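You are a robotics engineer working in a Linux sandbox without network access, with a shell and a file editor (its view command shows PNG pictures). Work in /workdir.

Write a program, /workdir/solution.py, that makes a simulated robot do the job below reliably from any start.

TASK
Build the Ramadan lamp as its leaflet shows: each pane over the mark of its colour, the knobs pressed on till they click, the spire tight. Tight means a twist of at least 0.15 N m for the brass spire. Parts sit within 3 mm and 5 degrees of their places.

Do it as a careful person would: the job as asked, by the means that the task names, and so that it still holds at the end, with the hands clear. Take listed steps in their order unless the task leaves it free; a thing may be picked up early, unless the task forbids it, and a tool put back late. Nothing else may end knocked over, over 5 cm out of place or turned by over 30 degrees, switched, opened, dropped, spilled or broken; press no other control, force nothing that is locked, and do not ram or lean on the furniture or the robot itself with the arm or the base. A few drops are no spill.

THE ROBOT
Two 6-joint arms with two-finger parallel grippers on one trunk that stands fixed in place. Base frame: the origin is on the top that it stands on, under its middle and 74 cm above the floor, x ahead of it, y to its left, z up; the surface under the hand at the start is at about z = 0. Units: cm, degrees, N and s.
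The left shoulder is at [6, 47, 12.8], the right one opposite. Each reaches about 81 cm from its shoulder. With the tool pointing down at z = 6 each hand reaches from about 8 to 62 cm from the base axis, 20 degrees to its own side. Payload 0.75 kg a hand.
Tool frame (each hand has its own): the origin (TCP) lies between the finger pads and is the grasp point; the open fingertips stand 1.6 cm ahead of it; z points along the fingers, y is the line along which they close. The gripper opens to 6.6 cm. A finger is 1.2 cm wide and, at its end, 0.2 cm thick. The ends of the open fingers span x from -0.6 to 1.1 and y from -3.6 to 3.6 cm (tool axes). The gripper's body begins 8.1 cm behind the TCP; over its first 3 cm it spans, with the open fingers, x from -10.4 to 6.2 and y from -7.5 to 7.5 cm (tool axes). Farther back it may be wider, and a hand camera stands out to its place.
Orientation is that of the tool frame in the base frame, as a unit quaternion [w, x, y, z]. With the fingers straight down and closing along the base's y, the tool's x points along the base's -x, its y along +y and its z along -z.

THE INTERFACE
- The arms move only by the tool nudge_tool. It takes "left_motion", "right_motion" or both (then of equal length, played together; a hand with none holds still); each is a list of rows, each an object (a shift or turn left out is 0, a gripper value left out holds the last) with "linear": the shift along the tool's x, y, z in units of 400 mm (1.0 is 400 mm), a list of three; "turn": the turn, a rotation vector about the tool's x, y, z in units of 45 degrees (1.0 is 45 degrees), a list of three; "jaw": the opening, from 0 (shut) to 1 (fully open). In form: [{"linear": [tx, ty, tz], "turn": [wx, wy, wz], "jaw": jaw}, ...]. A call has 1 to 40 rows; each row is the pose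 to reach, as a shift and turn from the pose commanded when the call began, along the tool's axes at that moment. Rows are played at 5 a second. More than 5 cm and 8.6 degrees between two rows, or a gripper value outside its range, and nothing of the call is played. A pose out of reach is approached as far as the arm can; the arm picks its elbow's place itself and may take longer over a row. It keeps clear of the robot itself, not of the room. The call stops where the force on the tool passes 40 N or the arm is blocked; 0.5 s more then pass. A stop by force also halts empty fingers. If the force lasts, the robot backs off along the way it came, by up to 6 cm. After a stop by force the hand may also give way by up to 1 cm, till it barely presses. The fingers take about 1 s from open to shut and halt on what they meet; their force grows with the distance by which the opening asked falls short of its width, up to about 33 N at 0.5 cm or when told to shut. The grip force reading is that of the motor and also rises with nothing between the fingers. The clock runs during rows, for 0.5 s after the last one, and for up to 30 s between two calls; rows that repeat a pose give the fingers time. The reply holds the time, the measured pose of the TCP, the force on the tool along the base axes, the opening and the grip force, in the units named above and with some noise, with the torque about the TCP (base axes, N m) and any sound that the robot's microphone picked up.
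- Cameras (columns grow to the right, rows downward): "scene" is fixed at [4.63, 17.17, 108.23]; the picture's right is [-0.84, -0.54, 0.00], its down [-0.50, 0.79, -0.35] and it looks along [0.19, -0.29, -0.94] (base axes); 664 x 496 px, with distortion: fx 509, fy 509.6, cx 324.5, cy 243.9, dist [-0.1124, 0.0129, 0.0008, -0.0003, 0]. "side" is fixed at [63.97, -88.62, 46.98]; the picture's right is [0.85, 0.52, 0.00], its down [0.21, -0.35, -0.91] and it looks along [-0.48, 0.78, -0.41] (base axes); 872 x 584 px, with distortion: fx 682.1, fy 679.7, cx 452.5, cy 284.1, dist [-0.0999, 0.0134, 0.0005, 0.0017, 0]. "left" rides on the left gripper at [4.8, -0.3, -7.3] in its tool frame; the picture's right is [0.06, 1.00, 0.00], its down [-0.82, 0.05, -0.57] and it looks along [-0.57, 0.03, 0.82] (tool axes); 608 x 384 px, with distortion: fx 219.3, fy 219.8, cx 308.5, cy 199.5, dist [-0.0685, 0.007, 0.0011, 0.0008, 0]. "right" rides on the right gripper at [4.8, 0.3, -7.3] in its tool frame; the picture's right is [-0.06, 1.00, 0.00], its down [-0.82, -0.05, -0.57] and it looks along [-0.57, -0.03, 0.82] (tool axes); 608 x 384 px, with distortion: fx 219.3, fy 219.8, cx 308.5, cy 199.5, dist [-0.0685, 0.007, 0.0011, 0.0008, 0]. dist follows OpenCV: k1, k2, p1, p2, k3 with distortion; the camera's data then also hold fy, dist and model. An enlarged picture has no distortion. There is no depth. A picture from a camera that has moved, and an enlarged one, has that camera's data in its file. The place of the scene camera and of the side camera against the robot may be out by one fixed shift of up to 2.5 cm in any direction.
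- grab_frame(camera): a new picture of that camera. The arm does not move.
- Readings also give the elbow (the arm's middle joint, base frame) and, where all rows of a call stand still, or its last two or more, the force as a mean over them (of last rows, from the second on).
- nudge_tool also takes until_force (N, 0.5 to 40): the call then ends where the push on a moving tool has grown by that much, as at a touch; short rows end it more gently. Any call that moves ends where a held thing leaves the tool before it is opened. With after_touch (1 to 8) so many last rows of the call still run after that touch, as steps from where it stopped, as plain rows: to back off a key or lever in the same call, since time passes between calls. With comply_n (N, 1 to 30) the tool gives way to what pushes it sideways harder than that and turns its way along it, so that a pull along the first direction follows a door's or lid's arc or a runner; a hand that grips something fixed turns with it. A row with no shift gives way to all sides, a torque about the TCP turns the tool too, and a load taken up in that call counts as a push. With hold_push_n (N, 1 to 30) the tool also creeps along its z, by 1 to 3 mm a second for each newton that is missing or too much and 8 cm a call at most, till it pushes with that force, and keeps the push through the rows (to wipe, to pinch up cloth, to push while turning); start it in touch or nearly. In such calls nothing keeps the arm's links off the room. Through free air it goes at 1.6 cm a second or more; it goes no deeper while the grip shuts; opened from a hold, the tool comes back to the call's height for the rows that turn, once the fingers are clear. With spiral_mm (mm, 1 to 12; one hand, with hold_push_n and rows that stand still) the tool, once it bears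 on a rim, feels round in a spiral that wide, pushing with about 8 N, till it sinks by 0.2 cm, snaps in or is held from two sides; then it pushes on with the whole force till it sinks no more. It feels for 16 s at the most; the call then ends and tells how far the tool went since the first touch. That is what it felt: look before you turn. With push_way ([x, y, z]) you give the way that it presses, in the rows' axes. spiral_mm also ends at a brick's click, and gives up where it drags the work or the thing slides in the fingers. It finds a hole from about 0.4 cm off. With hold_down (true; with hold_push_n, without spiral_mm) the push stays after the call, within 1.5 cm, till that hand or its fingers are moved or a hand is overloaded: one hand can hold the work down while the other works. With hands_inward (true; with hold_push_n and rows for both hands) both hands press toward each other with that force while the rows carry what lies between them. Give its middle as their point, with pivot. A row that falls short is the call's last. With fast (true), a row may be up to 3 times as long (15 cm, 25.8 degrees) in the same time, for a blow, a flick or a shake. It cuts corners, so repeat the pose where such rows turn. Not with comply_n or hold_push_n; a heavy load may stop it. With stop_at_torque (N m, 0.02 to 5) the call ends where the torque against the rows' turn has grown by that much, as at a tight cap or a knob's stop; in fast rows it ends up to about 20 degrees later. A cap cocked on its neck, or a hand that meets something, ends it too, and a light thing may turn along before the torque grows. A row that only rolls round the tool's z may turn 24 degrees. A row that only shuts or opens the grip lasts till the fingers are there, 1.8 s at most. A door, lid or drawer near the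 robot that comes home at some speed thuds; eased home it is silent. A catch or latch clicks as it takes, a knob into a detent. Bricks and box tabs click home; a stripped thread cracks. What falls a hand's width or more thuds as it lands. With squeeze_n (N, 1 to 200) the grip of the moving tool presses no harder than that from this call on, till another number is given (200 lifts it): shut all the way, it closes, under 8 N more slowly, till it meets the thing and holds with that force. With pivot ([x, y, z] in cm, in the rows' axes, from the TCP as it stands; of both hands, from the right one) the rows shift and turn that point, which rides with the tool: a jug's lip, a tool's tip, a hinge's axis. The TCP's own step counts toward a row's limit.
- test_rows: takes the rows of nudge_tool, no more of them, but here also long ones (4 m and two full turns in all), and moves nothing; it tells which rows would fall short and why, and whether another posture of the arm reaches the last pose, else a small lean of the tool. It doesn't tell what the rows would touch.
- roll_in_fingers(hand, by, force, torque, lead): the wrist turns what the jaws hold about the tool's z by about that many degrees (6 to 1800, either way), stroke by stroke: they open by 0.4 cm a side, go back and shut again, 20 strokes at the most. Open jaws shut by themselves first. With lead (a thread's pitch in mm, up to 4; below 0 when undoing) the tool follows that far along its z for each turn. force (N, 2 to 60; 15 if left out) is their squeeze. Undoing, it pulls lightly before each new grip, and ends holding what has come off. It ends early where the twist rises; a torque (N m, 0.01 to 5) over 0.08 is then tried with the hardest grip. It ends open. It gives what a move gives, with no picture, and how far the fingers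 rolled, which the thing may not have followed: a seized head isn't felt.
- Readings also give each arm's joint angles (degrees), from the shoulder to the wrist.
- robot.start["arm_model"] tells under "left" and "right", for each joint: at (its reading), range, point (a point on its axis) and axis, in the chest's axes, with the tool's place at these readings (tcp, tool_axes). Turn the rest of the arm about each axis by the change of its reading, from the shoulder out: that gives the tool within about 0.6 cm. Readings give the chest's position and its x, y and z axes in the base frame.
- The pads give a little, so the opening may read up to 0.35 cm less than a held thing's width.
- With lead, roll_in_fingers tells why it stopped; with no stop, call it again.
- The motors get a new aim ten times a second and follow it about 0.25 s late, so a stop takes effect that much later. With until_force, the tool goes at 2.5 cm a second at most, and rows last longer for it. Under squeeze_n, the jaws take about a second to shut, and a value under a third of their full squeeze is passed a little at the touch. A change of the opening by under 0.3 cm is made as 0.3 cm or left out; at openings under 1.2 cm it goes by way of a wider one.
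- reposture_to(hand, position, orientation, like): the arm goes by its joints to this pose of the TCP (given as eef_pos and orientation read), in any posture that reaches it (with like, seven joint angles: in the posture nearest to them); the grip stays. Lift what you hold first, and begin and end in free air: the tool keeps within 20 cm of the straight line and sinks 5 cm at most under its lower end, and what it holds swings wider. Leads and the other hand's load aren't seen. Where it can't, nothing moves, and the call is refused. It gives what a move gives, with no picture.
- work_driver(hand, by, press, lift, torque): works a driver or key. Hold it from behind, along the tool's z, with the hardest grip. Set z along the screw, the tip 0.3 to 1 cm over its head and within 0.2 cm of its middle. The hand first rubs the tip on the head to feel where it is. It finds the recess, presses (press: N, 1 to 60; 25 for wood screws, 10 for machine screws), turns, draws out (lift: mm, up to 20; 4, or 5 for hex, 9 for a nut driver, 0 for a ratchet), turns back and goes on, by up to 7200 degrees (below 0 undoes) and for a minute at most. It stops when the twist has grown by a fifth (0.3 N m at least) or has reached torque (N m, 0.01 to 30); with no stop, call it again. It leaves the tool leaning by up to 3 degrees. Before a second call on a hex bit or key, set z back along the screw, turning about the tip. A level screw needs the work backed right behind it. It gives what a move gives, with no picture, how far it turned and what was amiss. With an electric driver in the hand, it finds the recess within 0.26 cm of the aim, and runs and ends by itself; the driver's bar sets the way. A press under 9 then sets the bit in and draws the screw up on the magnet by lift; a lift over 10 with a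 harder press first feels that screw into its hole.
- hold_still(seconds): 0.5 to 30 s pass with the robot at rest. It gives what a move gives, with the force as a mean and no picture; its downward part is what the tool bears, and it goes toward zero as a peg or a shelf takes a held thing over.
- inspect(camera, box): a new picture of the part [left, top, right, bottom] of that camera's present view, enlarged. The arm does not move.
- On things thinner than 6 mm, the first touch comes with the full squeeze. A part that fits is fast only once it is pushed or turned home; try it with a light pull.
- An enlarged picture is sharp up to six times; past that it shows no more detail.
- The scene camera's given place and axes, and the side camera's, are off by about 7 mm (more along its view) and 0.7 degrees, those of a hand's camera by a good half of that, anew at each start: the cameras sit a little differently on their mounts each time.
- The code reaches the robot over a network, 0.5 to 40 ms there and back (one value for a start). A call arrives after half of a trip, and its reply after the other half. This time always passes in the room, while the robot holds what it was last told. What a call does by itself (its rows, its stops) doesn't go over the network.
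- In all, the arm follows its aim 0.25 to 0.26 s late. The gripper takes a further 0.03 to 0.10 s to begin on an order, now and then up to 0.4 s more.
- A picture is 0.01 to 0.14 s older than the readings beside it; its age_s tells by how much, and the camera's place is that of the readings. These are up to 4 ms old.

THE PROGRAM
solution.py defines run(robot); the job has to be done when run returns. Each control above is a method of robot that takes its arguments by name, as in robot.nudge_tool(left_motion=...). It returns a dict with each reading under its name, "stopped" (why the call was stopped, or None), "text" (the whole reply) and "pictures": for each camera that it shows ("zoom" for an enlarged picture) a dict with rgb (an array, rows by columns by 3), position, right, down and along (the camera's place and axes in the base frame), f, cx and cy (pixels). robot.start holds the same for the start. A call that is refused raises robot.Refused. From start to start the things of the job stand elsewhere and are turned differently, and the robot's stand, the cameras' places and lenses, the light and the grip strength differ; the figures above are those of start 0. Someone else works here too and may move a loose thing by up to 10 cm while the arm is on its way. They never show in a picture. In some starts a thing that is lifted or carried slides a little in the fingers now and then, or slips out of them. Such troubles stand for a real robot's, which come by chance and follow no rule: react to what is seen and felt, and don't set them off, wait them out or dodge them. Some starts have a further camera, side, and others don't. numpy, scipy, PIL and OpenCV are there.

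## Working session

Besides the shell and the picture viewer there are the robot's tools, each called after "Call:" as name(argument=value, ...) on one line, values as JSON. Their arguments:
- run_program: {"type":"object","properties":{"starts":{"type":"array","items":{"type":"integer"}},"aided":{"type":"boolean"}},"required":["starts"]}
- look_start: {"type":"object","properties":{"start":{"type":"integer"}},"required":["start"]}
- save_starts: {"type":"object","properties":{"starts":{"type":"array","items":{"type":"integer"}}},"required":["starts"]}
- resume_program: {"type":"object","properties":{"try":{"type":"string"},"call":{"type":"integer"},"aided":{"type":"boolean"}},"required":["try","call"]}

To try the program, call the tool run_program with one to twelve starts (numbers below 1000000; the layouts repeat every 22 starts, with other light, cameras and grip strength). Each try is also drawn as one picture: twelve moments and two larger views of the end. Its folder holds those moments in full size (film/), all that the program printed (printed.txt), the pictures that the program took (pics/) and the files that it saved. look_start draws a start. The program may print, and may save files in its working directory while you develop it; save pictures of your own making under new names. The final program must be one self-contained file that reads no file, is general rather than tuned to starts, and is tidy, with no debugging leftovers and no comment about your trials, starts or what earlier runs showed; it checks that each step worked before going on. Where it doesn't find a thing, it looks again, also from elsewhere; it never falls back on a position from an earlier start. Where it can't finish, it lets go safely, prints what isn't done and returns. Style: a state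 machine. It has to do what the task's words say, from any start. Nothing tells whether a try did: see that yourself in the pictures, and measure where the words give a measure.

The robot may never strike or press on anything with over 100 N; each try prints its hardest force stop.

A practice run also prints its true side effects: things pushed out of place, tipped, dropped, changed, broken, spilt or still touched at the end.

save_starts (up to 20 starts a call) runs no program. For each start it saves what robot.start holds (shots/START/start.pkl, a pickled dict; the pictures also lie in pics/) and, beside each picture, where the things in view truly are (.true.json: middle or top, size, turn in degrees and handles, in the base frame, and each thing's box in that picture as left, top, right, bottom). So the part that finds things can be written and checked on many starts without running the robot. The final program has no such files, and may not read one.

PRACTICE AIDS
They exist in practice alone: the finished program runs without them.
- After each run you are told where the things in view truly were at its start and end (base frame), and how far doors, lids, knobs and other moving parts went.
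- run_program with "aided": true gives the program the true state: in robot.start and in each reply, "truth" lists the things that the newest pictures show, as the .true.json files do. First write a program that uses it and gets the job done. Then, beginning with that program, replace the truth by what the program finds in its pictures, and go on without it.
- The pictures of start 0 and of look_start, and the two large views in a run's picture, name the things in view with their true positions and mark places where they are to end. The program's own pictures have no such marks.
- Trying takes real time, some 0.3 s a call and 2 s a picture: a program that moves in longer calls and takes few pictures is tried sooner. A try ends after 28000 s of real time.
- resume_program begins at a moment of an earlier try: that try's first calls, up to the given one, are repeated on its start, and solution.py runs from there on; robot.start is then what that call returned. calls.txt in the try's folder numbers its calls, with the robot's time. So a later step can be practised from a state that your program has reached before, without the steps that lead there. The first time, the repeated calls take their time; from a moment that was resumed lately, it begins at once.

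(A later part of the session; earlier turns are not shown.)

```bash
cd /workdir/src; cat g_survey.py h_plan.py
```

```text
from f_bench import *

# -------------------------------------------------------------------------------------- the survey


class Survey:
    """Maps of where several views agree on a colour."""

    def __init__(self, views):
        self.views, self.masks = views, [view.uncovered([]) for view in views]
        self.tints, self.search = {}, robot_ground() < 2
        x, y = np.moveaxis(map_points(), -1, 0)
        self.weights = []
        for view in views:
            ahead = (x - view.pose[0, 3]) * view.pose[0, 2] + (y - view.pose[1, 3]) * view.pose[1, 2] - view.pose[2, 3] * view.pose[2, 2]
            near = np.exp(-((x - view.pose[0, 3]) ** 2 + (y - view.pose[1, 3]) ** 2) / (2 * 22 ** 2))
            self.weights.append((near * (ahead > 12)).astype(np.float32))

    def cover(self, *bodies):
        """Leaves out of the views what is already known."""
        self.masks = [mask & view.uncovered(bodies) for view, mask in zip(self.views, self.masks)]

    def agreement(self, colour, height):
        if colour not in self.tints:
            self.tints = {colour: [np.log(0.12 + 0.88 * view.tint(colour)).astype(np.float32) for view in self.views]}
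        total = np.zeros(CELLS + (2,), np.float32)
        for view, tint, mask, weight in zip(self.views, self.tints[colour], self.masks, self.weights):
            total += seen_from_above(view, np.dstack([tint * mask, mask]), height) * weight[..., None]
        return (np.exp((total[..., 0] + 0.06 * np.log(0.12)) / (total[..., 1] + 0.06)) - 0.12) / 0.88 * self.search

    def table(self):
        """A mask of the table's top."""
        _, labels, stats, _ = cv2.connectedComponentsWithStats((self.agreement("table", 0) > 0.3).astype(np.uint8))
        top = (labels == 1 + stats[1:, cv2.CC_STAT_AREA].argmax()).astype(np.uint8)
        outline = cv2.convexHull(cv2.findNonZero(cv2.morphologyEx(top, cv2.MORPH_OPEN, disc(2))))
        return cv2.fillConvexPoly(top * 0, outline, 1) > 0

    def candidates(self, kind):
        """Likely poses for a kind of thing, the best first."""
        best, poses, choice = np.zeros(CELLS, np.float32), [], np.zeros(CELLS, int)
        for rest, support in itertools.product(kind.rests, (0,) if kind in (frame, *FITTINGS) else (0, WOOD_TOP)):
            shares = self.agreement(kind.colour, support + rest.level).astype(np.float32)
            for yaw in rest.yaws:
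                score = cv2.filter2D(shares, -1, rest.stencil(yaw), borderType=cv2.BORDER_CONSTANT)
                score *= 1 if rest is kind.rests[0] else 0.88
                choice[score > best] = len(poses)
                best = np.maximum(best, score)
                poses.append(shift(z=support) @ turn(Z, yaw) @ rest.pose)
        while best.max() > 0.28:
            cell = np.unravel_index(best.argmax(), CELLS)
            pose = shift(*CORNER + CELL * np.array(cell)) @ poses[choice[cell]]
            self.score = best.max()
            yield pose
            best[footprint(kind.shape, pose, 0.2 + 0.5 * min(kind.shape.radius, 4))] = 0

    def nearest_views(self, point, count):
        def shows(view, mask):
            pixel = view.pixels(point)
            return view.inside(pixel, 8) and mask[int(pixel[1]), int(pixel[0])]
        showing = [view for view, mask in zip(self.views, self.masks) if shows(view, mask)]
        return sorted(showing, key=lambda view: norm(view.pose[:3, 3] - point))[:count]


def recognise(thing, views, others, doubt, afresh=False):
    """Fits a resting thing to the views; afresh, in every way that it may lie. Gives its pose and the overlap."""
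    kind, poses = thing.kind, [thing.pose]

    def fit(pose, blurs, yaw_doubt):
        spread = np.array([doubt, doubt, 0, 0, 0, yaw_doubt])
        return match_outline(kind.shape, kind.colour, pose, views, spread, shift(*carry(pose, kind.shape.middle)), others, blurs)[0]

    alike = [(shape, pose) for shape, pose in others if shape not in (BOARD, RACK)]
    if afresh:
        poses += [shift(*thing.middle[:2], thing.support) @ turn(Z, yaw) @ rest.pose for rest in kind.rests for yaw in rest.few_yaws]
        poses = np.array([fit(pose, (0.3,), 20) for pose in poses])
        poses = poses[np.argsort(-overlap(kind.shape, kind.colour, poses, views, alike))[:3]]
    blurs = [blur for blur in (0.8, 0.4, 0.2, 0.1) if blur <= max(doubt, 0.2)]
    poses = [fit(pose, blurs, 30 * doubt / kind.shape.radius) for pose in poses]
    overlaps = overlap(kind.shape, kind.colour, poses, views, alike)
    return poses[overlaps.argmax()], overlaps.max()


def take_stock(bench, views):
    """Adds to the bench the things that the views show and that it lacks."""
    survey, first = Survey(views), bench.table is None
    if first:
        bench.table = survey.table()
    survey.search &= bench.table
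    survey.cover(*[thing.body for thing in bench.things if thing.kind not in (board, rack)])
    for kind in filter(bench.lacks, KINDS):
        for pose in itertools.islice(survey.candidates(kind), kind.count + 3):
            thing, fits = Thing(kind, pose), 1
            if kind is rack and any(norm(other.middle - thing.middle) < 8 for other in bench.things if other.kind is board):
                continue
            if kind not in (collar, *FITTINGS):
                bench.set_down(thing)
            if kind.shape not in (PANE, LEAFLET, RACK):
                thing.pose, fits = recognise(thing, survey.nearest_views(thing.middle, 3), bench.bodies(), 0.3)
            thing.note = (survey.score, fits)
            if fits > 0.4:
                bench.things.append(thing)
                if kind not in (board, rack):
                    survey.cover(thing.body)
            if not bench.lacks(kind):
                break
    if first:
        bench.ground = robot_ground()
        wood = cv2.morphologyEx((survey.agreement("wood", 1.1) > 0.35).astype(np.uint8), cv2.MORPH_OPEN, disc(0.4)) > 0
        for thing in bench.things:
            if thing.kind is collar and thing.support > 0.5:
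                bench.ground[footprint(*thing.body, 0) | wood & footprint(*thing.body, 4)] = WOOD_TOP
        off_table = cv2.dilate(bench.table.astype(np.uint8), disc(3)) == 0
        bench.ground[off_table & (map_points()[..., 0] > 18)] = 99
from g_survey import *

# -------------------------------------------------------------------------------- choosing grips

LOOK = 4.5  # how far from a grip the hand stops for a last look
HOP = 5.0  # the cost of putting a part down and gripping it anew


def away(tool):
    """The direction from which the open hand comes to a grip."""
    return unit(UP - tool[..., :3, 2])


def lift_needed(kind, pose, obstacles):
    """How far a part has to be lifted from a pose to have room to travel."""
    lifts = np.arange(1, 22, 0.5)
    points = carry(shift(z=lifts) @ pose, kind.shape.skin(1.0))
    return lifts[np.argmax((obstacles.gap(points) >= ROOM) & (points[..., 2].min(-1) >= 3))] + 0.3


def soreness(arm, q):
    """A cost for postures that are like those in which steps have failed."""
    return 3 * np.sum(abs(q[:, None] - np.reshape(arm.sore, (-1, 6))).max(-1) < 20, 1)


def grip_costs(arm, kind, poses, lifts, obstacles, final=False):
    """The cost of each grip on a part at each of these poses, in each of the part's twin turns."""
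    tools = poses[:, None, None] @ kind.twins @ np.array([grip.pose for grip in kind.grips])[:, None]
    costs = np.full(tools.shape[:3], np.inf)
    sound = (abs(tools[..., 2, 1]) < 0.12) & (tools[..., 2, 2] < 0.05) & (carry(tools, PAD)[..., 2] > 0)
    for number, grip in enumerate(kind.grips):
        which, twin = np.nonzero(sound[:, number] & (grip.final or not final))
        tool = tools[which, number, twin]
        stations = [tool, shift(*away(tool).T * LOOK) @ tool, shift(z=np.asarray(lifts)[which]) @ tool]
        q = arm.solve(np.array(stations))
        keep = np.flatnonzero(allowed(q).all(0) & np.all(np.ptp(q, axis=0) < 60, -1) & (off_turret(arm, tool) > -0.5))
        tips, body = gaps(arm, q[0, keep], obstacles, grip.opening)
        tips, body, keep = (values[(tips >= 0.05) & (body >= 0.8)] for values in (tips, body, keep))
        free = np.minimum(*gaps(arm, q[1, keep], obstacles, grip.opening)) >= 0.5
        margin = np.minimum(q[:, keep] - LOWEST, HIGHEST - q[:, keep]).min((0, 2), initial=99)
        cost = (grip.cost + ((180 - lean(tool[keep])) / 50) ** 2 + 3 * np.maximum(0.3 - tips, 0) + 0.7 * (MARGINS[-1] - body)
                + np.maximum(1 - margin / 15, 0) ** 2 + abs(q[0, keep, 5]) / 500
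                + 1.5 * np.maximum(0.7 - off_turret(arm, tool[keep]), 0) + soreness(arm, q[0, keep]))
        costs[which[keep[free]], number, twin[keep[free]]] = cost[free]
    return costs


def can_grip(bench, kind, pose, obstacles):
    """Whether either hand has a fair grip on a part at a pose."""
    lifts = [lift_needed(kind, pose, obstacles)]
    return any(grip_costs(arm, kind, pose[None], lifts, obstacles).min() < 4.5 for arm in bench.arms)


def free_spots(bench, thing, avoid):
    """Places on the table with the most room, at which a thing may be put down."""
    room, points = bench.room(thing, avoid=avoid), map_points()
    reach = np.min([norm(points - arm.shoulder[:2, 3]) for arm in bench.arms], 0)
    merit = np.where((room > thing.kind.shape.radius + 1.2) & (reach < 52) & (points[..., 0] > 4), np.minimum(room, 10), -99)
    merit -= 0.12 * norm(points - (24, 0))
    spots = []
    while merit.max() > -50 and len(spots) < 14:
        spots.append(points[np.unravel_index(merit.argmax(), CELLS)])
        merit[norm(points - spots[-1]) < 9] = -99
    return spots


@dataclass
class Move:
    """One grip on a thing: it is taken at one of its twin poses and let go at another pose."""
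    arm: Arm
    thing: Thing
    grip: Grip
    twin: np.ndarray
    goal: np.ndarray  # in the axes of the seat, if there is one
    seat: Seat
    place: np.ndarray = None  # the seat's pose as this arm's camera saw it last


class HemmedIn(Setback):
    """There is no room for the fingers round a part."""


def plan(bench, thing, seats=(), avoid=False, begun=None):
    """The first move on the cheapest way to one of the seats or, with none given, to a spot off the mask avoid.

    A move that is begun goes on in the grip that the fingers have now.
    """
    kind, obstacles = thing.kind, bench.obstacles(thing)
    if begun:
        kind = replace(kind, grips=[replace(begun.grip, pose=inv(begun.arm.grip)), *kind.grips])

    def costs_at(poses, final=False):
        lifts = [lift_needed(kind, pose, obstacles) for pose in poses]
        return np.array([grip_costs(arm, kind, np.array(poses), lifts, obstacles, final) for arm in bench.arms]).swapaxes(0, 1)

    def links(here, there):
        return (here.min(-1)[:, None] + there.min(-1)).min((2, 3))

    goals, start = [bench.pose_of(seat) for seat in seats], costs_at([thing.pose])
    start += bench.whims(start.shape[:3] + (1,))
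    if begun:
        start[:] = np.inf
        start[0, bench.arms.index(begun.arm), 0, 0] = 0
    if not np.isfinite(start).any():
        raise HemmedIn(f"there is no room to grip the {kind.name}")
    ends = costs_at(goals, True) if seats else start[:0]
    onward = np.zeros(len(seats))
    if links(start, ends).min(initial=np.inf) > HOP + 4:
        rests = [rest for rest in kind.rests if rest is kind.rests[0] or lean(rest.pose) < 1]
        stops = [shift(*spot) @ turn(Z, yaw) @ rest.pose for spot in free_spots(bench, thing, avoid)
                 for rest in rests for yaw in rest.few_yaws if kind.shape is not PANE]
        stops += [thing.rest] if begun and thing.rest is not None else []
        if stops:
            costs = costs_at(stops)
            further = HOP + norm(np.array(stops)[:, :2, 3] - (24, 0)) / 25 + (links(costs, ends).min(1) if seats else 0)
            further = np.minimum(further, HOP + (links(costs, costs) + further).min(1))
            goals, ends, onward = goals + stops, np.concatenate([ends, costs]), np.concatenate([onward, further])
    ends += bench.whims(ends.shape)
    totals = start.min(-1) + ends.min(-1) + onward[:, None, None]
    if not np.isfinite(totals).any():
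        raise Setback(f"there is no way to bring the {kind.name} to its place")
    goal, arm, grip = np.unravel_index(totals.argmin(), totals.shape)
    plan.cost = totals.min()
    first, last = kind.twins[start[0, arm, grip].argmin()], kind.twins[ends[goal, arm, grip].argmin()]
    goal, seat = (last, seats[goal]) if goal < len(seats) else (goals[goal] @ last, None)
    return Move(bench.arms[arm], thing, kind.grips[grip], first, goal, seat)


def plan_on_seat(bench, seat, choice):
    """The best of a choice of grips on a part that is on its seat."""
    thing, obstacles = seat.thing, bench.obstacles(seat.thing)
    costs = np.array([grip_costs(arm, replace(thing.kind, grips=choice), thing.pose[None], [seat.hover + 1.3], obstacles, True)[0]
                      for arm in bench.arms])
    if not np.isfinite(costs).any():
        raise Setback(f"there is no room to get at the {thing.kind.name}")
    arm, grip, twin = np.unravel_index(np.argmin(costs + bench.whims(costs.shape)), costs.shape)
    twin = thing.kind.twins[twin]
    return Move(bench.arms[arm], thing, choice[grip], twin, twin, seat)


def plan_push(bench, thing):
    """How to push a part that is hemmed in toward where it can be gripped: (arm, the tool's first pose, its stroke)."""
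    kind, room, lengths = thing.kind, bench.room(thing), np.arange(17)
    with_it, without_it = bench.obstacles(), bench.obstacles(thing)
    aside, height, yaw, slant, roll = grid([-0.4, 0, 0.4], [0.6, 0.85], fan(90, 30), [0, 12, 24, 40], np.arange(0, 360, 30))
    postures = shift(0, aside, height) @ turn(Z, yaw) @ turn(Y, 180 - slant) @ turn(Z, roll - yaw) @ shift(*-PAD)
    postures, merits = (values[(slant > 0) | (yaw == 0)] for values in (postures, (slant / 50) ** 2 + abs(aside) + 2 * height))
    options = []
    for bearing in np.arange(0, 360, 15):
        course = turn(Z, heading(thing.pose[:3, 2]) + bearing)
        way = course[:3, 0]
        spare = room[cells(thing.middle + np.outer(lengths, way))]
        passable = lengths[np.logical_and.accumulate(spare > min(spare[0], kind.shape.radius) - 0.3)]
        needed = next((n for n in passable[2:-2:3] if can_grip(bench, kind, shift(*n * way) @ thing.pose, without_it)), 0)
        behind = ((carry(thing.pose, kind.shape.corners) - thing.middle) @ way).min() - 1.0
        for arm in bench.arms if needed else ():
            tools = shift(*thing.middle[:2], thing.support) @ course @ shift(behind) @ postures
            costs = merits + needed / 5 + 2 * abs(np.sin(np.radians(bearing)))
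            for ahead, above in [(0, 0), (0, 3)] + [(n, 0) for n in np.arange(1.5, needed + 3.5, 1.5)]:
                station = shift(*ahead * way + above * UP) @ tools
                q = arm.solve(station)
                good = allowed(q) & (off_turret(arm, station) > -0.5)
                tips, body = gaps(arm, q[good], without_it if ahead else with_it, 0)
                costs = costs[good] + np.maximum(0.4 - tips, 0) + 0.05 * (MARGINS[-1] - body) + soreness(arm, q[good]) / 5
                tools, costs = (values[(tips >= 0.05) & (body >= 0.8)] for values in (tools[good], costs))
                if ahead > 2 and len(tools):
                    options.append((costs.min() + max(needed + 2 - ahead, 0), arm, tools[costs.argmin()], ahead * way))
    if not options:
        raise Setback(f"there is no way to get at the {kind.name}")
    return min(options, key=lambda option: option[0])[1:]


# -------------------------------------------------------------------------- a site for the frame

POST_GRIPS = [shift(6.32, 0, 11.2) @ turn(Z, side) @ turn(Y, 180) @ shift(-PAD[0]) for side in (90, -90)]


def trail(pose, bearing, length):
    """The poses of the frame as the post on its x axis is pulled along a straight line, for each cm."""
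    steps = np.arange(length + 1)
    lag = 2 * np.degrees(np.arctan(np.tan(np.radians(bearing) / 2) * np.exp(-steps / PIN_CIRCLE)))
    return pose @ shift(PIN_CIRCLE) @ turn(Z, bearing) @ shift(steps) @ turn(Z, -lag) @ shift(-PIN_CIRCLE)


def site_faults(bench, places):
    """By how many cm places of the frame are too far from the arm that fetches the panes, and from the other arm."""
    panes = np.mean([thing.middle for thing in bench.loose if thing.kind.shape in (PANE, RACK)] or [UP], 0)
    near, far = sorted((arm.shoulder[:2, 3] for arm in bench.arms), key=lambda shoulder: norm(shoulder - panes[:2]))
    return (np.maximum(norm(places - near) - 44.5, 0) + 0.5 * np.maximum(norm(places - far) - 56, 0)
            + np.maximum(14 - places[..., 0], 0))


def plan_pull(bench):
    """How best to draw the frame within reach: (arm, grip, its poses, the loose things in the way), or None."""
    lamp = bench.the(frame)
    if site_faults(bench, lamp.pose[:2, 3]) < 1.5:
        return None
    loose = [thing for thing in bench.loose if thing.kind in (candle, knob, spire, blue_bead, white_bead)]
    room = bench.room(*bench.lamp, *loose)
    rim = hexagon([(7.4, 0)])[0]
    rim = np.vstack([rim, (rim + np.roll(rim, 1, 0)) / 2])
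    obstacles, options = bench.obstacles(*bench.lamp), []
    for corner, bearing in itertools.product(SIXFOLD, fan(60, 10)):
        poses = trail(lamp.pose @ corner, bearing, 30)
        spare = room[cells(carry(poses, rim))].min(1)
        local = np.array([carry(inv(poses), thing.middle)[:, :2] for thing in loose]).reshape(-1, len(poses), 2)
        distance = (local @ SIXFOLD[:, :2, 1].T).max(-1) - 7.4 - np.reshape([min(t.kind.shape.radius, 2) for t in loose], (-1, 1))
        hit = np.logical_or.accumulate(distance < np.minimum(0.8, distance[:, :1] - 0.1), 1)
        cost = (site_faults(bench, poses[:, :2, 3]) + 1.2 * hit.sum(0) + 0.4 * np.sum((distance < 3) & ~hit, 0)
                + 0.04 * np.arange(len(poses)) + abs(bearing) / 60 + 0.3 * np.maximum(2.5 - spare, 0))
        cost[np.logical_or.accumulate(spare < min(1.0, spare[0] - 0.2))] = np.inf
        for arm, grip in itertools.product(bench.arms, POST_GRIPS):
            q = arm.solve(np.array([poses @ grip, shift(z=7) @ poses @ grip]))
            good = allowed(q).all(0) & (abs(np.diff(q[0, :, 5], prepend=q[0, 0, 5])) < 40) & np.isfinite(cost)
            good[good] = np.minimum(*gaps(arm, q[0, good], obstacles, 3)) > 0.7
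            last = np.where(np.logical_and.accumulate(good), cost, np.inf).argmin()
            if last > 1:
                options.append((cost[last], arm, grip, poses[:last + 1], [t for t, h in zip(loose, hit[:, last]) if h]))
    if not options:
        return None
    _, arm, grip, poses, in_the_way = min(options, key=lambda option: option[0])
    if site_faults(bench, poses[-1, :2, 3]) > site_faults(bench, lamp.pose[:2, 3]) - 0.7:
        return None
    for thing in loose:
        if thing not in in_the_way and norm((thing.middle - poses[-1, :3, 3])[:2]) < 18:
            afterward = Obstacles(bench.ground, bench.bodies(*bench.lamp, thing) + [(LAMP_BODY, poses[-1])])
            if not can_grip(bench, thing.kind, thing.pose, afterward):
                in_the_way.append(thing)
    return arm, grip, poses, in_the_way
```

```bash
cd /workdir/src; cat i_skills.py
```

```text
from h_plan import *

# ------------------------------------------------------------------------------- handling the parts

RESTING = np.array([0.15, 0.15, 0.03, 1.0, 1.0, 3.0])  # doubts in cm and degrees: about a thing that rests,
IN_FINGERS = np.array([0.3, 0.08, 0.3, 0.8, 4.0, 1.0])  # about a thing in the fingers, along the tool's axes,
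ARM_DOUBT = np.array([0.12, 0.12, 0.12, 0.25, 0.25, 0.3])  # and about where a calibrated arm is
PITCH, TIGHT = 0.1, 0.15  # of the spire's thread, in cm and N m
SLIDE = [1.5, 0.2, 1.5, 0, 30, 0]  # how far a part is looked for that may have slid in the fingers


class Lost(Setback):
    """A thing is not where it was believed to be."""

    def __init__(self, thing):
        super().__init__(f"the {thing.kind.name} is not where it was")
        self.thing = thing


def locate(bench, arm, thing, doubt, afresh=False):
    """Measures a resting thing with the arm's camera from where that is; gives how far its pose has changed."""
    shape, before = thing.kind.shape, thing.pose
    view = photograph(arm, thing.middle, shape.radius + 1.5 + doubt)
    others = bench.bodies(thing)
    pose, fits = recognise(thing, [view], others, doubt, afresh)
    sighting, leeway = Sighting(view, shape, pose, others), min(0.15 * shape.radius, 0.9)
    if shape is not PANE:  # seen from above, its edges are too like those of the rack
        search_edges([sighting], shift(*carry(pose, shape.middle)), RESTING, [leeway, leeway, 0, 0, 0, 8], 3)
    pose, share = sighting.pose, sighting.agreeing
    note("locate", thing.kind.name, round(fits, 2), round(share, 2), carry(pose, shape.middle), round(lean(pose)), view=view, bodies=[(shape, pose)])
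    if fits < (0.3 if shape is PANE else 0.55):
        raise Lost(thing)
    thing.pose = pose
    bench.set_down(thing)
    return norm(thing.middle - carry(before, shape.middle))


def examine(bench, thing):
    """A close look at a thing from above, to see where and how it lies."""
    arm = min(bench.arms, key=lambda arm: norm(arm.shoulder[:3, 3] - thing.middle))
    bench.take_over(arm)
    bench.face(arm, thing, thing.kind.shape.radius + np.array([14, 18, 24]), [0, 12, 25, 40], lambda ways: 4 * ways[:, 2])
    locate(bench, arm, thing, 0.8, afresh=thing.kind.shape.radius < 3)


def sight(bench, arms, thing, seat, axes, doubt, limits):
    """Measures a part and the lamp at its seat together, with the arms' cameras and in the first arm's reckoning.

    Gives the poses of the part and of the seat, and the share of the part's edges that the pictures bear out.
    """
    shape, base, hands = thing.kind.shape, bench.the(seat.base), bench.left.bodies + bench.right.bodies
    focus = (carry(bench.pose_of(seat), (0, 0, seat.entry)) + 2 * thing.middle) / 3
    of_part, of_base = [], []
    for arm, apart in zip(arms, ((), (2,))):
        close = photograph(arm, *((thing.middle, shape.radius + 1) if shape.radius > 3 else (focus, 3.4)))
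        wide = photograph(arm, (base.middle + focus) / 2, base.kind.shape.radius + 1)
        of_part.append(Sighting(close, shape, thing.pose, bench.bodies(thing) + hands, (0, *apart)))
        of_base += [Sighting(view, *base.body, bench.bodies(base) + hands, (1, *apart)) for view in (close, wide)]
    doubts = [(axes, doubt), (shift(*focus), 1.5 * ARM_DOUBT), (shift(*focus), ARM_DOUBT)]
    search_edges(of_base, base.pose, 1.5 * ARM_DOUBT, [1.5, 1.5, 0, 0, 0, 12], 2)
    match_together(of_base, doubts, (0.2, *FINE))
    of_part[-1].pose = of_base[-1].pose @ inv(of_base[0].pose) @ thing.pose
    search_edges(of_part, axes, doubt, limits)
    match_together(of_part + of_base, doubts, FINE)
    note("sight", thing.kind.name, six_of(inv(axes) @ of_part[0].pose @ inv(thing.pose) @ axes), "base", carry(of_base[0].pose @ inv(base.pose), focus) - focus,
         carry(of_base[-1].pose @ inv(of_base[0].pose), focus) - focus, " ".join("%.2f/%d" % (s.agreeing, s.points) for s in of_part + of_base), sightings=of_part + of_base)
    if agreeing(of_base) < 0.45 and sum(sighting.points for sighting in of_base) > 100:
        raise Lost(base)
    poses = of_part[0].pose, of_base[0].pose @ seat.place
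    if norm(carry(of_base[0].pose @ inv(base.pose), focus) - focus) > 0.35 and agreeing(of_base) > 0.65:
        bench.move_lamp(shift(*(of_base[0].pose - base.pose)[:2, 3]) @ bench.the(frame).pose)
    return *poses, agreeing(of_part)


def faces(arm, thing):
    """Whether a thing lies in the part of the camera's picture above the fingers."""
    x, y, z = carry(inv(arm.tool @ arm.eye), thing.middle)
    return 5 < z < 45 and abs(x) < z and -0.8 * z < y < 0.3 * z


def watch(bench, arm, thing, seat):
    """Brings the other camera to where it sees this arm's part, and the seat, from the side."""
    other, across = bench.other(arm), arm.tool[:3, 1]
    bench.back_out(other)
    other.set_jaw(JAW)
    bench.face(other, thing, thing.kind.shape.radius + np.array([15, 20, 26, 33]), [50, 65, 80],
               lambda ways: np.minimum(abs(ways @ across), 0.8) - ways[:, 2], np.linspace(-seat.hover, 3, 4))


def close_in(bench, move):
    """Brings the open hand before a grip and has a last look; gives the grip's pose and the side from which it is taken."""
    arm, thing, grip = move.arm, move.thing, move.grip
    bench.take_over(arm, grip.opening)
    pose = thing.pose @ move.twin
    way = away(pose @ grip.pose)
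    bench.come_to(arm, pose @ grip.pose, way, LOOK)
    if thing in bench.lamp:
        pose, move.place, _ = sight(bench, [arm], thing, move.seat, thing.pose, RESTING, [0.5, 0.5, 0, 0, 0, 0])
    elif locate(bench, arm, thing, 0.4) > 0.8:
        raise Setback(f"the {thing.kind.name} has shifted")
    else:
        pose = thing.rest = thing.pose
    return pose @ move.twin @ grip.pose, way


def grasp(bench, move):
    """Shuts the fingers on a part that lies on the table or sits on its seat."""
    arm, thing, grip = move.arm, move.thing, move.grip
    tool, way = close_in(bench, move)
    reach = 0.8 + min(carry(thing.pose, thing.kind.shape.corners)[:, 2].max() - carry(tool, PAD)[2], 2.2)
    arm.step_to(shift(*way * (reach + 0.6)) @ tool, 1.2)
    left = arm.feed(tool, way, step=0.3, push=0.6)
    arm.ease(way)
    note("at grip", round(left, 2), arm.miss(tool, PAD), arm.force)
    if left > 0.3:
        raise Setback(f"the fingers do not get down beside the {thing.kind.name}")
    off = six_of(inv(arm.tool) @ tool)
    arm.set_jaw(0)
    note("width", arm.width)
    if not -0.45 < arm.width - grip.width < 0.25 or arm.width < 0.08:
        arm.set_jaw(grip.opening)
        raise Setback(f"the fingers have not got the {thing.kind.name}")
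    arm.held, arm.grip = thing, motion(off * (1, 0, 1, 0, 1, 0)) @ inv(grip.pose)


def push_out(bench, thing):
    """Pushes a part that is hemmed in along the table with the shut fingers."""
    arm, tool, stroke = plan_push(bench, thing)
    note("push", arm.side, round(180 - lean(tool)), stroke)
    bench.take_over(arm, 0)
    bench.come_to(arm, tool, UP, 2.5)
    if arm.feed(tool, step=0.3, push=0.5) > 0.3:
        raise Setback(f"the fingers do not get down behind the {thing.kind.name}")
    left = arm.feed(shift(*stroke) @ tool, -unit(stroke), step=0.5, push=0.8)
    note("pushed", round(left, 2), arm.force)
    arm.ease(-unit(stroke))
    thing.pose = shift(*unit(stroke) * max(norm(stroke) - left - 0.7, 0)) @ thing.pose
    arm.step_to(shift(*UP - 0.7 * unit(stroke)) @ arm.tool, 0.6)
    bench.back_out(arm)


def lift(bench, arm):
    arm.step_to(shift(z=1.5) @ arm.tool, 0.6)
    bench.back_out(arm)


def draw_off(arm, height):
    """Raises the held part out of its guide, unless it sticks there; gives whether it has come."""
    left = arm.feed(shift(z=height) @ arm.tool, -UP, step=0.4, push=0.8, steer=False)
    note("drawn", round(left, 2), arm.force)
    arm.ease(-UP)
    return left < 0.3


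def let_go(bench, arm, opening):
    arm.ease()
    thing, arm.held = arm.held, None
    thing.pose = arm.tool @ arm.grip
    arm.set_jaw(opening)
    arm.step_to(shift(z=1.2) @ arm.tool, 0.6)


def put_down(bench, move):
    arm = move.arm
    tool = move.goal @ inv(arm.grip)
    bench.park(bench.other(arm))
    bench.come_to(arm, tool, UP, 1.5)
    left = arm.feed(tool, step=0.2, push=0.4, beyond=1.2)
    note("put", round(left, 2), arm.force)
    let_go(bench, arm, move.grip.opening)
    move.thing.pose = shift(*(move.thing.pose - move.goal)[:2, 3]) @ move.goal
    bench.back_out(arm)


def line_up(bench, move, arms):
    """Measures the held part against its seat; gives the pose of the tool at which it sits there."""
    arm, thing = move.arm, move.thing
    thing.pose = arm.tool @ arm.grip
    pose, place, seen = sight(bench, arms, thing, move.seat, arm.tool @ shift(*PAD - (0, 0, 0.6)), IN_FINGERS, SLIDE)
    if len(arms) > 1:
        if seen < 0.55:
            raise Setback(f"the {thing.kind.name} is not to be made out in the fingers")
        arm.grip = inv(arm.tool) @ pose
    move.place = place
    return place @ move.goal @ inv(arm.grip)


def feed_in(arm, seat, tool):
    """Lowers a part that is lined up into its guide and along that; gives how far it has stayed above its place."""
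    foot = arm.grip[:3, 3]
    left = arm.feed(shift(z=seat.entry + 0.1) @ tool, point=foot, push=0.6)
    note("over", arm.miss(tool, foot), arm.force)
    if left < 0.5 and seat.kind is spire:
        arm.feed(tool, point=foot, step=0.1, steer=False, push=0.35)
    elif left < 0.5 and arm.feed(shift(z=max(seat.entry - 0.6, 0)) @ tool, point=foot, steer=False, push=0.7) < 0.25:
        note("in", round(arm.lead, 2), arm.miss(tool, foot), arm.force)
        arm.feed(tool, point=foot, step=0.4, steer=False, push=0.6, beyond=0.4)
    note("home", round(arm.lead, 2), arm.miss(tool, foot), arm.force)
    arm.ease()
    return arm.miss(tool, foot)[2]


def insert(bench, move):
    """Lines the held part up over its seat and feeds it in, till both cameras show that it may be let go."""
    arm, thing, seat = move.arm, move.thing, move.seat
    arms, hover = [arm, bench.other(arm)], shift(z=seat.hover)
    goal = bench.pose_of(seat) @ move.goal
    bench.come_to(arm, goal @ inv(arm.grip), UP, max(seat.hover + 1.3, PIN_TOP + 1.5 - goal[2, 3]))
    arm.step_to(hover @ line_up(bench, move, [arm]), 1.0)
    thing.pose = arm.tool @ arm.grip
    watch(bench, arm, thing, seat)
    near_enough = 0.6 if seat.kind is spire else max(0.45, seat.entry / 4)
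    fed = False
    for attempt in range(8):
        tool = line_up(bench, move, arms)
        off = inv(move.place) @ arm.tool @ arm.grip
        note("off", six_of(inv(move.goal) @ off))
        if fed and off[2, 3] < near_enough and norm(off[:2, 3]) < 0.45:
            return
        rise = seat.hover - carry(off, thing.kind.shape.corners)[:, 2].min()
        if rise > 0.3 and not draw_off(arm, rise) and fed:
            return
        if attempt == 7 or not allowed(arm.solve(np.array([tool, hover @ tool]))).all():
            break
        arm.step_to(hover @ tool, 0.6)
        fed = lean(off) < 4 and feed_in(arm, seat, tool) < near_enough + 0.1
        if arm.clicked:
            return
    raise Setback(f"the {thing.kind.name} does not go in")


def press(arm, point, most):
    """Presses a knob straight down, at a point in the tool's axes, till it clicks.
    A light push is left on it, for the least pull takes it off again."""
    floor, added = carry(arm.tool, point)[2] - 0.5, 0
    while not arm.clicked and arm.force[2] < most and carry(arm.tool, point)[2] > floor and added < 1.6 * most:
        arm.bear_down(point, 3.5)
        added += 3.5
        note("press", round(carry(arm.tool, point)[2] - floor + 0.3, 2), arm.force, arm.width)
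    if added > 9:
        arm.bear_down(point, 9 - added)


def press_on_tip(bench, move):
    """Presses a knob that is on its pin with a flank of the shut fingers, which cannot slip there."""
    arm, tip = move.arm, carry(inv(move.grip.pose), KNOB_TIP)
    tool = bench.pose_of(move.seat) @ move.twin @ move.grip.pose
    bench.take_over(arm, 0)
    bench.come_to(arm, tool, UP, 1.6)
    arm.clicked = False
    left = arm.feed(tool, point=tip, step=0.2, push=0.5, beyond=1.0)
    note("on tip", round(left, 2), arm.miss(tool, tip), arm.force)
    if abs(left) < 0.8:
        press(arm, tip, 33)
    arm.ease()
    arm.step_to(shift(z=2) @ arm.tool, 0.6)
    bench.back_out(arm)


def roll_range(bench, arm):
    """The angles between which the last joint may turn where the hand is."""
    angles = fan(150, 15)
    q = np.c_[np.tile(arm.q[:5], (len(angles), 1)), angles]
    blocked = angles[gaps(arm, q, bench.obstacles(), arm.width)[1] < 0.5]
    return (blocked[blocked < arm.q[5]].max(initial=-165) + 15, blocked[blocked > arm.q[5]].min(initial=165) - 15)


def twist(arm, axis, end):
    """Turns the held spire about its rod till the last joint is at an angle; gives whether it is tight before that."""
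    torques, ceiling = [0] * 5, (arm.tool @ arm.grip)[2, 3]
    while end - arm.q[5] > 7 and len(torques) < 45:
        pose = arm.tool @ arm.grip
        arm.step_to(shift(*axis, min(pose[2, 3], ceiling)) @ turn(Z, heading(pose[:3, 0]) - min(end - arm.q[5], 13)) @ inv(arm.grip))
        torques.append(abs(arm.torque[2]))
        note("twist", "%.2f" % torques[-1], (arm.tool @ arm.grip)[:3, 3] - (*axis, 24), arm.width, round(arm.force[2]))
        if torques[-1] > TIGHT + 0.12 and torques[-2] > TIGHT or min(torques[-5:]) > TIGHT + 0.05:
            return True
    return False


def screw(bench, move):
    """Turns the held spire down its thread, stroke by stroke; gives whether it has been tight in two grips running."""
    arm, axis, tight = move.arm, move.place[:2, 3], False
    bench.park(bench.other(arm))
    first, last = roll_range(bench, arm)
    height = min((arm.tool @ arm.grip - move.place)[2, 3], 0.5)
    for _ in range(16):
        arm.set_jaw(4.8)
        arm.adjust(np.eye(6)[5] * ((max(first, min(arm.q[5], last - 90)) if tight else first) - arm.q[5]))
        arm.grip = inv(move.grip.pose)
        arm.settle(shift(*axis, move.place[2, 3] + height) @ turn(Z, heading((arm.tool @ arm.grip)[:3, 0])) @ move.grip.pose, 0.08, PAD)
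        arm.slacken()
        arm.set_jaw(0)
        if abs(arm.width - move.grip.width) > 0.45:
            raise Setback("the fingers have not got the spire")
        arm.bear_down(PAD, 3)
        begin, was_tight = arm.q[5], tight
        tight = twist(arm, axis, last)
        note("stroke", tight, round(arm.q[5] - begin))
        if tight and was_tight and arm.q[5] - begin < 80:
            return True
        height = max(0, height - PITCH * (arm.q[5] - begin) / 360)
    return False


def sits(bench, seat, height):
    """Whether a part, as it was last measured, stands straight on its seat and less than a height above its place."""
    off = inv(bench.pose_of(seat)) @ seat.thing.pose
    aside = off[1:2, 3] if seat.kind.shape is PANE else off[:2, 3]  # a pane's side edges are hidden in the grooves
    return norm(aside) < 0.25 and off[2, 3] < height and lean(off) < 4.5


def look_at_seat(bench, arm, seat):
    """Measures a part against its seat with both cameras, from new places if need be; gives whether it is there."""
    thing, other = seat.thing, bench.other(arm)
    for attempt in range(3):
        if attempt or not faces(other, thing):
            watch(bench, arm, thing, seat)
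        if attempt or not faces(arm, thing):
            watch(bench, other, thing, seat)
        limits = [0.5, 0.5, 0.5 + attempt * seat.entry / 2, 6 * attempt, 6 * attempt, 0]
        pose, place, seen = sight(bench, [arm, other], thing, seat, thing.pose, RESTING * (1, 1, 5, 1, 1, 1), limits)
        note("seated", six_of(inv(place) @ pose), round(seen, 2))
        if seen > 0.55:
            thing.pose = bench.pose_of(seat) @ inv(place) @ pose
            return True
        bench.setbacks += 1
    return False


def pull_frame(bench, arm, grip, poses):
    """Slides the frame along the table by one post."""
    lamp = bench.the(frame)
    bench.take_over(arm, 3.0)
    bench.come_to(arm, poses[0] @ grip, UP, 6)
    sighting = Sighting(photograph(arm, lamp.middle, 10), *lamp.body, bench.bodies(lamp))
    match_together([sighting], [(lamp.pose, 1.5 * ARM_DOUBT)])
    note("before pull", round(sighting.agreeing, 2))
    if sighting.agreeing < 0.55:
        raise Lost(lamp)
    arm.step_to(shift(z=3.8) @ poses[0] @ grip, 1.0)
    if arm.feed(poses[0] @ grip, step=0.5, push=0.6) > 0.5:
        raise Setback("the fingers do not get round the post")
    arm.set_jaw(0)
    note("post", arm.width)
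    try:
        for pose in [*poses[2::2][:-1], poses[-1]]:
            arm.step_to(pose @ grip, 0.7)
            note("pull", arm.miss(pose @ grip, PAD), arm.force, arm.width)
    finally:
        pose = arm.tool @ inv(grip)
        bench.move_lamp(shift(*pose[:2, 3]) @ turn(Z, heading(pose[:3, 0])) @ inv(poses[0]) @ lamp.pose)
        arm.set_jaw(3.6)
    bench.back_out(arm)
```

```bash
cd /workdir/src; cat j_machine.py; cat ../dev/drive.py ../dev/harness.py
```

```text
from i_skills import *

# ------------------------------------------------------------------------------- the state machine

PATIENCE = 16  # setbacks in a row before the job is given up


class Builder:
    """Each state is a method that does one step and gives the next state."""

    def __init__(self, robot):
        self.bench = Bench(robot)
        self.marks = None  # how red each side's mark is
        self.pulls = 3  # how often the frame may yet be pulled
        self.haul = None  # the arm, the grip and the frame's poses for the next pull
        self.task = None  # the part to fetch, its seats and a mask of the ground to keep off
        self.move = None
        self.trouble = None
        self.last_seen = None  # the place of the thing that was lost last

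    def run(self, state, refusal):
        while state and self.bench.setbacks <= PATIENCE:
            note("state", state.__name__, machine=self)
            try:
                state = state()
            except (Setback, refusal) as trouble:
                note("SETBACK", trouble)
                self.trouble, state = trouble, self.recover
                self.bench.setbacks += 1
        self.finish()

    def take_bearings(self):
        bench = self.bench
        views = bench.sweep()
        pose, close = calibrate(bench, spot_frame(views))
        for view in views + close:
            view.place()
        self.marks = read_marks(views + close, pose)
        reddest = np.sort(self.marks)
        if reddest[3] - reddest[2] < 0.3:
            raise Setback("the marks cannot be read")
        bench.things = [Thing(frame, pose)]
        take_stock(bench, views)
        bench.steps = seats_of_lamp([red_pane if mark >= reddest[3] else green_pane for mark in self.marks])
        bench.setbacks = 0
        note("stock", self.marks, [(kind.name, bench.lacks(kind)) for kind in KINDS if bench.lacks(kind)])
        return self.choose

    def choose(self):
        """Decides what comes next."""
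        bench = self.bench
        if any(arm.held for arm in bench.arms):
            return self.reconsider
        pull = self.pulls and all(thing.kind is not collar for thing in bench.lamp) and plan_pull(bench)
        if pull:
            *self.haul, in_the_way = pull
            in_the_way = [thing for thing in in_the_way if thing.setbacks < 2]
            if not in_the_way:
                return self.pull
            self.task = in_the_way[0], [], np.any([footprint(FRAME, pose, 3) for pose in self.haul[2][::2]], 0)
            return self.fetch
        self.pulls = 0
        seats = next(filter(None, ([seat for seat in step if not seat.done] for step in bench.steps)), None)
        if not seats:
            return None
        if any(seat.thing for seat in seats):
            return self.check
        loose = [thing for thing in bench.loose if any(seat.kind is thing.kind for seat in seats)]
        if not loose:
            return self.search
        thing = min(loose, key=lambda thing: thing.setbacks)
        self.task = thing, [seat for seat in seats if seat.kind is thing.kind], False
        return self.fetch

    def pull(self):
        self.pulls -= 1
        self.task = None
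        pull_frame(self.bench, *self.haul)
        return self.find_lamp

    def find_lamp(self):
        """Measures the frame anew, first where it should be, then round that place."""
        bench, lamp = self.bench, self.bench.the(frame)
        arm = min(bench.arms, key=lambda arm: (arm.held is not None, norm(arm.tool[:3, 3] - lamp.middle)))
        bench.take_over(arm)
        bench.face(arm, lamp, [28, 34], [15, 30])
        views, hidden = [photograph(arm, lamp.middle, 13)], [thing.body for thing in bench.lamp[1:]]
        sightings = [Sighting(views[0], *lamp.body, hidden)]
        search_edges(sightings, lamp.pose, ARM_DOUBT * 2, [2, 2, 0, 0, 0, 15], 3)
        pose = sightings[0].pose
        note("lamp", six_of(pose), round(agreeing(sightings), 2), sightings=sightings)
        if agreeing(sightings) < 0.6:
            bench.haze[footprint(*lamp.body, 10)] = max(thing.middle[2] + thing.kind.shape.radius for thing in bench.things)
            views += bench.sweep(places_round(lamp.middle, 10))
            poses = spot_frame(views) @ SIXFOLD
            turned = abs(wrap(heading(poses[:, :3, 0]) - heading(lamp.pose[:3, 0])))
            pose = poses[np.argmax([read_marks(views, pose) @ self.marks for pose in poses] - turned / 200)]
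            bench.haze[:] = 0
        bench.move_lamp(pose)
        return self.choose

    def search(self):
        """Looks for what is missing: round the place where it was last, all over the table, and then on its seat."""
        bench, near = self.bench, self.last_seen is not None
        views = bench.sweep(places_round(self.last_seen, 9) if near else WHOLE_TABLE)
        if not near:
            bench.things = [thing for thing in bench.things if thing in bench.lamp or thing.kind in FITTINGS]
        take_stock(bench, views)
        self.last_seen = None
        missing = [kind.name for kind in KINDS if kind not in FITTINGS and bench.lacks(kind)]
        note("searched", near, missing)
        if missing and near:
            return self.search
        bench.haze[:] = 0
        seat = self.move and self.move.seat
        if seat and not seat.thing and seat.kind.name in missing:
            seat.thing = self.move.thing = Thing(seat.kind, bench.pose_of(seat))
            bench.things.append(seat.thing)
        elif missing:
            raise Setback(f"the {missing[0]} is not to be found")
        return self.choose

    def fetch(self):
        examine(self.bench, self.task[0])
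        try:
            self.move = plan(self.bench, *self.task)
        except HemmedIn:
            return self.make_room
        note("move", self.move.arm.side, round(180 - lean(self.move.thing.pose @ self.move.twin @ self.move.grip.pose)), round(180 - lean((self.bench.pose_of(self.move.seat) if self.move.seat else np.eye(4)) @ self.move.goal @ self.move.grip.pose)), "seat" if self.move.seat else self.move.goal[:3, 3])
        grasp(self.bench, self.move)
        lift(self.bench, self.move.arm)
        return self.deliver

    def make_room(self):
        self.bench.setbacks += 1
        self.task[0].setbacks += 1
        push_out(self.bench, self.task[0])
        return self.choose

    def reconsider(self):
        """Finds a new goal for a part that is in the fingers after a setback; now and then that is the table."""
        thing, seats, avoid = self.task
        self.move = plan(self.bench, thing, seats if thing.setbacks % 3 else [], avoid, self.move)
        note("move on", self.move.seat is not None)
        return self.deliver

    def deliver(self):
        move = self.move
        if not move.seat:
            put_down(self.bench, move)
            return self.choose
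        move.arm.clicked = False
        insert(self.bench, move)
        return self.fasten

    def regrip(self):
        """Takes hold of a part that is on its seat: to tighten it, or to take it off and try again."""
        bench, seat = self.bench, self.move.seat
        self.move = plan_on_seat(bench, seat, seat.kind.grips)
        grasp(bench, self.move)
        if seat.kind is spire and sits(bench, seat, 0.6):
            return self.fasten
        if not draw_off(self.move.arm, seat.entry):
            raise Setback(f"the {seat.kind.name} sticks")
        seat.thing = None
        lift(bench, self.move.arm)
        return self.deliver

    def fasten(self):
        """Presses a knob home or screws the spire tight, and lets the part go."""
        bench, move = self.bench, self.move
        arm, seat = move.arm, move.seat
        seat.thing = move.thing
        if seat.kind is knob:
            press(arm, arm.grip[:3, 3], 27)
        seat.fast = seat.kind is not spire or screw(bench, move)
        let_go(bench, arm, move.grip.opening)
        seat.thing.pose = bench.pose_of(seat)
        bench.back_out(arm)
        return self.check

    def press_home(self):
        """Presses a knob again that is on its pin but has not clicked."""
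        self.move = plan_on_seat(self.bench, self.move.seat, KNOB_PRESSES)
        press_on_tip(self.bench, self.move)
        return self.check

    def check(self):
        """A knob is home when it has clicked; the other parts are measured on their seats."""
        bench, arm, seat = self.bench, self.move.arm, self.move.seat
        self.task = seat.thing, [seat], False
        if seat.kind is knob and arm.clicked:
            return self.tick_off
        if not look_at_seat(bench, arm, seat):
            thing, seat.thing = seat.thing, None
            raise Lost(thing)
        if seat.kind is not knob and seat.fast and sits(bench, seat, 0.12 if seat.kind is spire else 0.25):
            return self.tick_off
        self.trouble = f"the {seat.kind.name} is not home"
        note("SETBACK", self.trouble)
        bench.setbacks += 1
        return self.press_home if seat.kind is knob and sits(bench, seat, 0.6) else self.regrip

    def tick_off(self):
        bench, seat = self.bench, self.move.seat
        seat.thing.pose, seat.done, bench.setbacks = bench.pose_of(seat), True, 0
        for arm in bench.arms:
            arm.sore, arm.clicked = [], False
        return self.choose

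    def recover(self):
        """Finds out where a setback has left things."""
        bench, lost = self.bench, getattr(self.trouble, "thing", None)
        if not bench.steps:
            return self.take_bearings
        for arm in bench.arms:
            arm.sore.append(arm.q)
            if arm.held and arm.clicked:
                self.move.seat.thing = arm.held
            arm.ease()
            if arm.held in bench.lamp:
                let_go(bench, arm, self.move.grip.opening)
                self.move.thing.pose = bench.pose_of(self.move.seat)
            elif arm.held and (isinstance(self.trouble, Dropped) or arm.width < 0.08):
                lost, arm.held = arm.held, None
                lost.pose = arm.tool @ arm.grip
        if self.task:
            self.task[0].setbacks += 1
        if lost in bench.lamp:
            self.pulls = 2
            return self.find_lamp
        if lost:
            bench.forget(lost)
            self.last_seen = lost.middle
            return self.search
        return self.choose

    def finish(self):
        """Puts down what is still held, takes the hands away and tells what is not done."""
        bench = self.bench
        for arm in sorted(bench.arms, key=lambda arm: arm.held is None):
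            for attempt in range(4):
                try:
                    if arm.held:
                        put_down(bench, replace(self.move, goal=arm.held.rest) if attempt > 1 and arm.held.rest is not None
                                 else plan(bench, arm.held, begun=self.move))
                    bench.park(arm)
                    break
                except (Setback, arm.robot.Refused) as trouble:
                    self.trouble = trouble
        left = [seat.kind.name for seat in bench.seats if not seat.done]
        if left or not bench.steps:
            print(f"Not done: {', '.join(left) or 'everything'} ({self.trouble}).")
        else:
            print("The lamp is built.")


def run(robot):
    builder = Builder(robot)
    builder.run(builder.take_bearings, robot.Refused)
"""dev runner: logs, checkpoints (cN.pkl = (machine, state name)), resume"""
from harness import *
import harness,a_geometry,j_machine
from j_machine import *
def go(robot,resume=None,stop=None,prepare=None,pics=True):
    byref(); robot=Proxy(robot); show=noter(robot,pics)
    def listen(*a,machine=None,**k):
        show(*a,**k)
        if machine is not None:
            if a[1] in('choose','deliver','fasten','recover','search','find_lamp'):
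                t=machine.trouble; machine.trouble=None; dump('c%d'%robot.n,(machine,a[1],type(t).__name__,str(t),getattr(t,'thing',None))); machine.trouble=t
            if stop and stop(machine,a[1]): raise StopIteration
    a_geometry.LISTENERS.append(listen)
    if resume:
        robot.n=int(re.search(r'c(\d+)\.pkl',resume).group(1)); C=load('/workdir/runs/'+resume)
        if prepare: m,state=prepare(C)
        else:
            m,state=C[:2]
            m.trouble=Lost(C[4]) if C[2]=='Lost' else Dropped(C[3]) if C[2]=='Dropped' else Setback(C[3])
        revive(m.bench,robot)
    else: m,state=Builder(robot),'take_bearings'
    known=[]; slid={}
    def on_truth(truth,quiet=False):
        for t in truth:
            c=np.array(t['centre']); name=t['name'].split()[-1]; word=' '.join(t['name'].split()[-2:])
            held=[a for a in m.bench.arms if a.held and name in a.held.kind.name and norm(carry(a.tool@a.grip,a.held.kind.shape.middle)-c)<2.0]
            if held:
                a=held[0]; e=carry(inv(a.tool),c)
                if id(a.held) not in slid or norm(e-slid[id(a.held)])>.17: log('   [%d] T held'%robot.n,word,'off',e-carry(a.grip,a.held.kind.shape.middle),'tilt',t.get('tilt')); slid[id(a.held)]=e
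            elif not any(n==t['name'] and norm(c-p)<.25 for n,p in known):
                known.append((t['name'],c))
                if not quiet: log('   [%d] T'%robot.n,word,c,t.get('yaw'),t.get('tilt'))
    robot.on_truth=on_truth; on_truth(robot.start.get('truth',[]),True)
    try: m.run(getattr(m,state),robot.Refused)
    except StopIteration: pass
    log('END cpu %.0f'%time.process_time(),'MB',__import__('resource').getrusage(0).ru_maxrss//1024)
import os; os.environ["OPENBLAS_NUM_THREADS"]="1"
import re,sys,pickle,time,copy,glob; sys.path.insert(0,'/workdir/src')
import numpy as np
np.set_printoptions(precision=2,suppress=True,linewidth=200)
class Proxy:
    """counts calls, logs truth; not pickled"""
    def __init__(s,robot): s._r=robot; s.start=robot.start; s.Refused=robot.Refused; s.n=0; s.truth=[]; s.t=0; s.on_truth=lambda t:0
    def __getattr__(s,name):
        if name.startswith('__'): raise AttributeError(name)
        f=getattr(s._r,name)
        def call(**k):
            s.n+=1; r=f(**k); s.t=r.get('time_s',s.t)
            if 'truth' in r: s.truth=r['truth']; name=='inspect' and s.on_truth(s.truth)
            t=r.get('text','')
            odd=[l for l in t.split('\n') if not re.match(r'(left_|right_|time_s|chest |stops so far|(left|right) joints allow)',l)]
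            if name=='inspect': odd=[l for l in odd if 'heard' in l]
            if odd or r.get('stopped'): log('   [%d]'%s.n,r.get('stopped'),' / '.join(odd)[:400])
            return r
        return call
    def __reduce__(s): return (type(None),())
def log(*a):
    with open('log.txt','a') as f: print(*a,file=f)
import gzip
def dump(name,obj):
    with gzip.open(name+'.pkl','wb',1) as f: pickle.dump(obj,f)
def load(p): return pickle.load(gzip.open(p) if open(p,'rb').read(2)==b'\x1f\x8b' else open(p,'rb'))
def revive(b,robot):
    for a in b.arms: a.robot=robot
def noter(robot,pics=True):
    """replacement for note(): logs words and writes overlay pictures"""
    import cv2
    from show import bgr,dots,mont
    def note(*a,view=None,bodies=(),sightings=None,moves=None):
        log('%d %ds'%(robot.n,robot.t),*a)
        if not pics: return
        if view is not None:
            im=bgr(view)
            for s,p in bodies: dots(im,view,s,p)
            cv2.imwrite('n%04d.jpg'%robot.n,im)
        if sightings:
            ims={}
            for s in sightings:
                p=s.pose
                dots(ims.setdefault(id(s.view),bgr(s.view)),s.view,s.shape,p,(255,0,255) if s.doubts[0]==0 else (255,255,0),s.others,sp=4)
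            mont(list(ims.values()),'n%04d.jpg'%robot.n,len(ims),500)
            if pics>1: dump('s%04d'%robot.n,(sightings,moves))
    return note
import copyreg
def _kind(name):
    import e2_things
    return next(k for k in e2_things.KINDS if k.name==name)
def _shape(name):
    import c_shapes
    return c_shapes.FINGERS[name] if name in (1,-1) else getattr(c_shapes,name)
def byref():
    import e2_things,c_shapes
    copyreg.pickle(e2_things.Kind,lambda k:(_kind,(k.name,)))
    names={id(v):k for k,v in vars(c_shapes).items() if isinstance(v,c_shapes.Shape)}; names.update({id(v):k for k,v in c_shapes.FINGERS.items()})
    copyreg.pickle(c_shapes.Shape,lambda s:(_shape,(names[id(s)],)))
```

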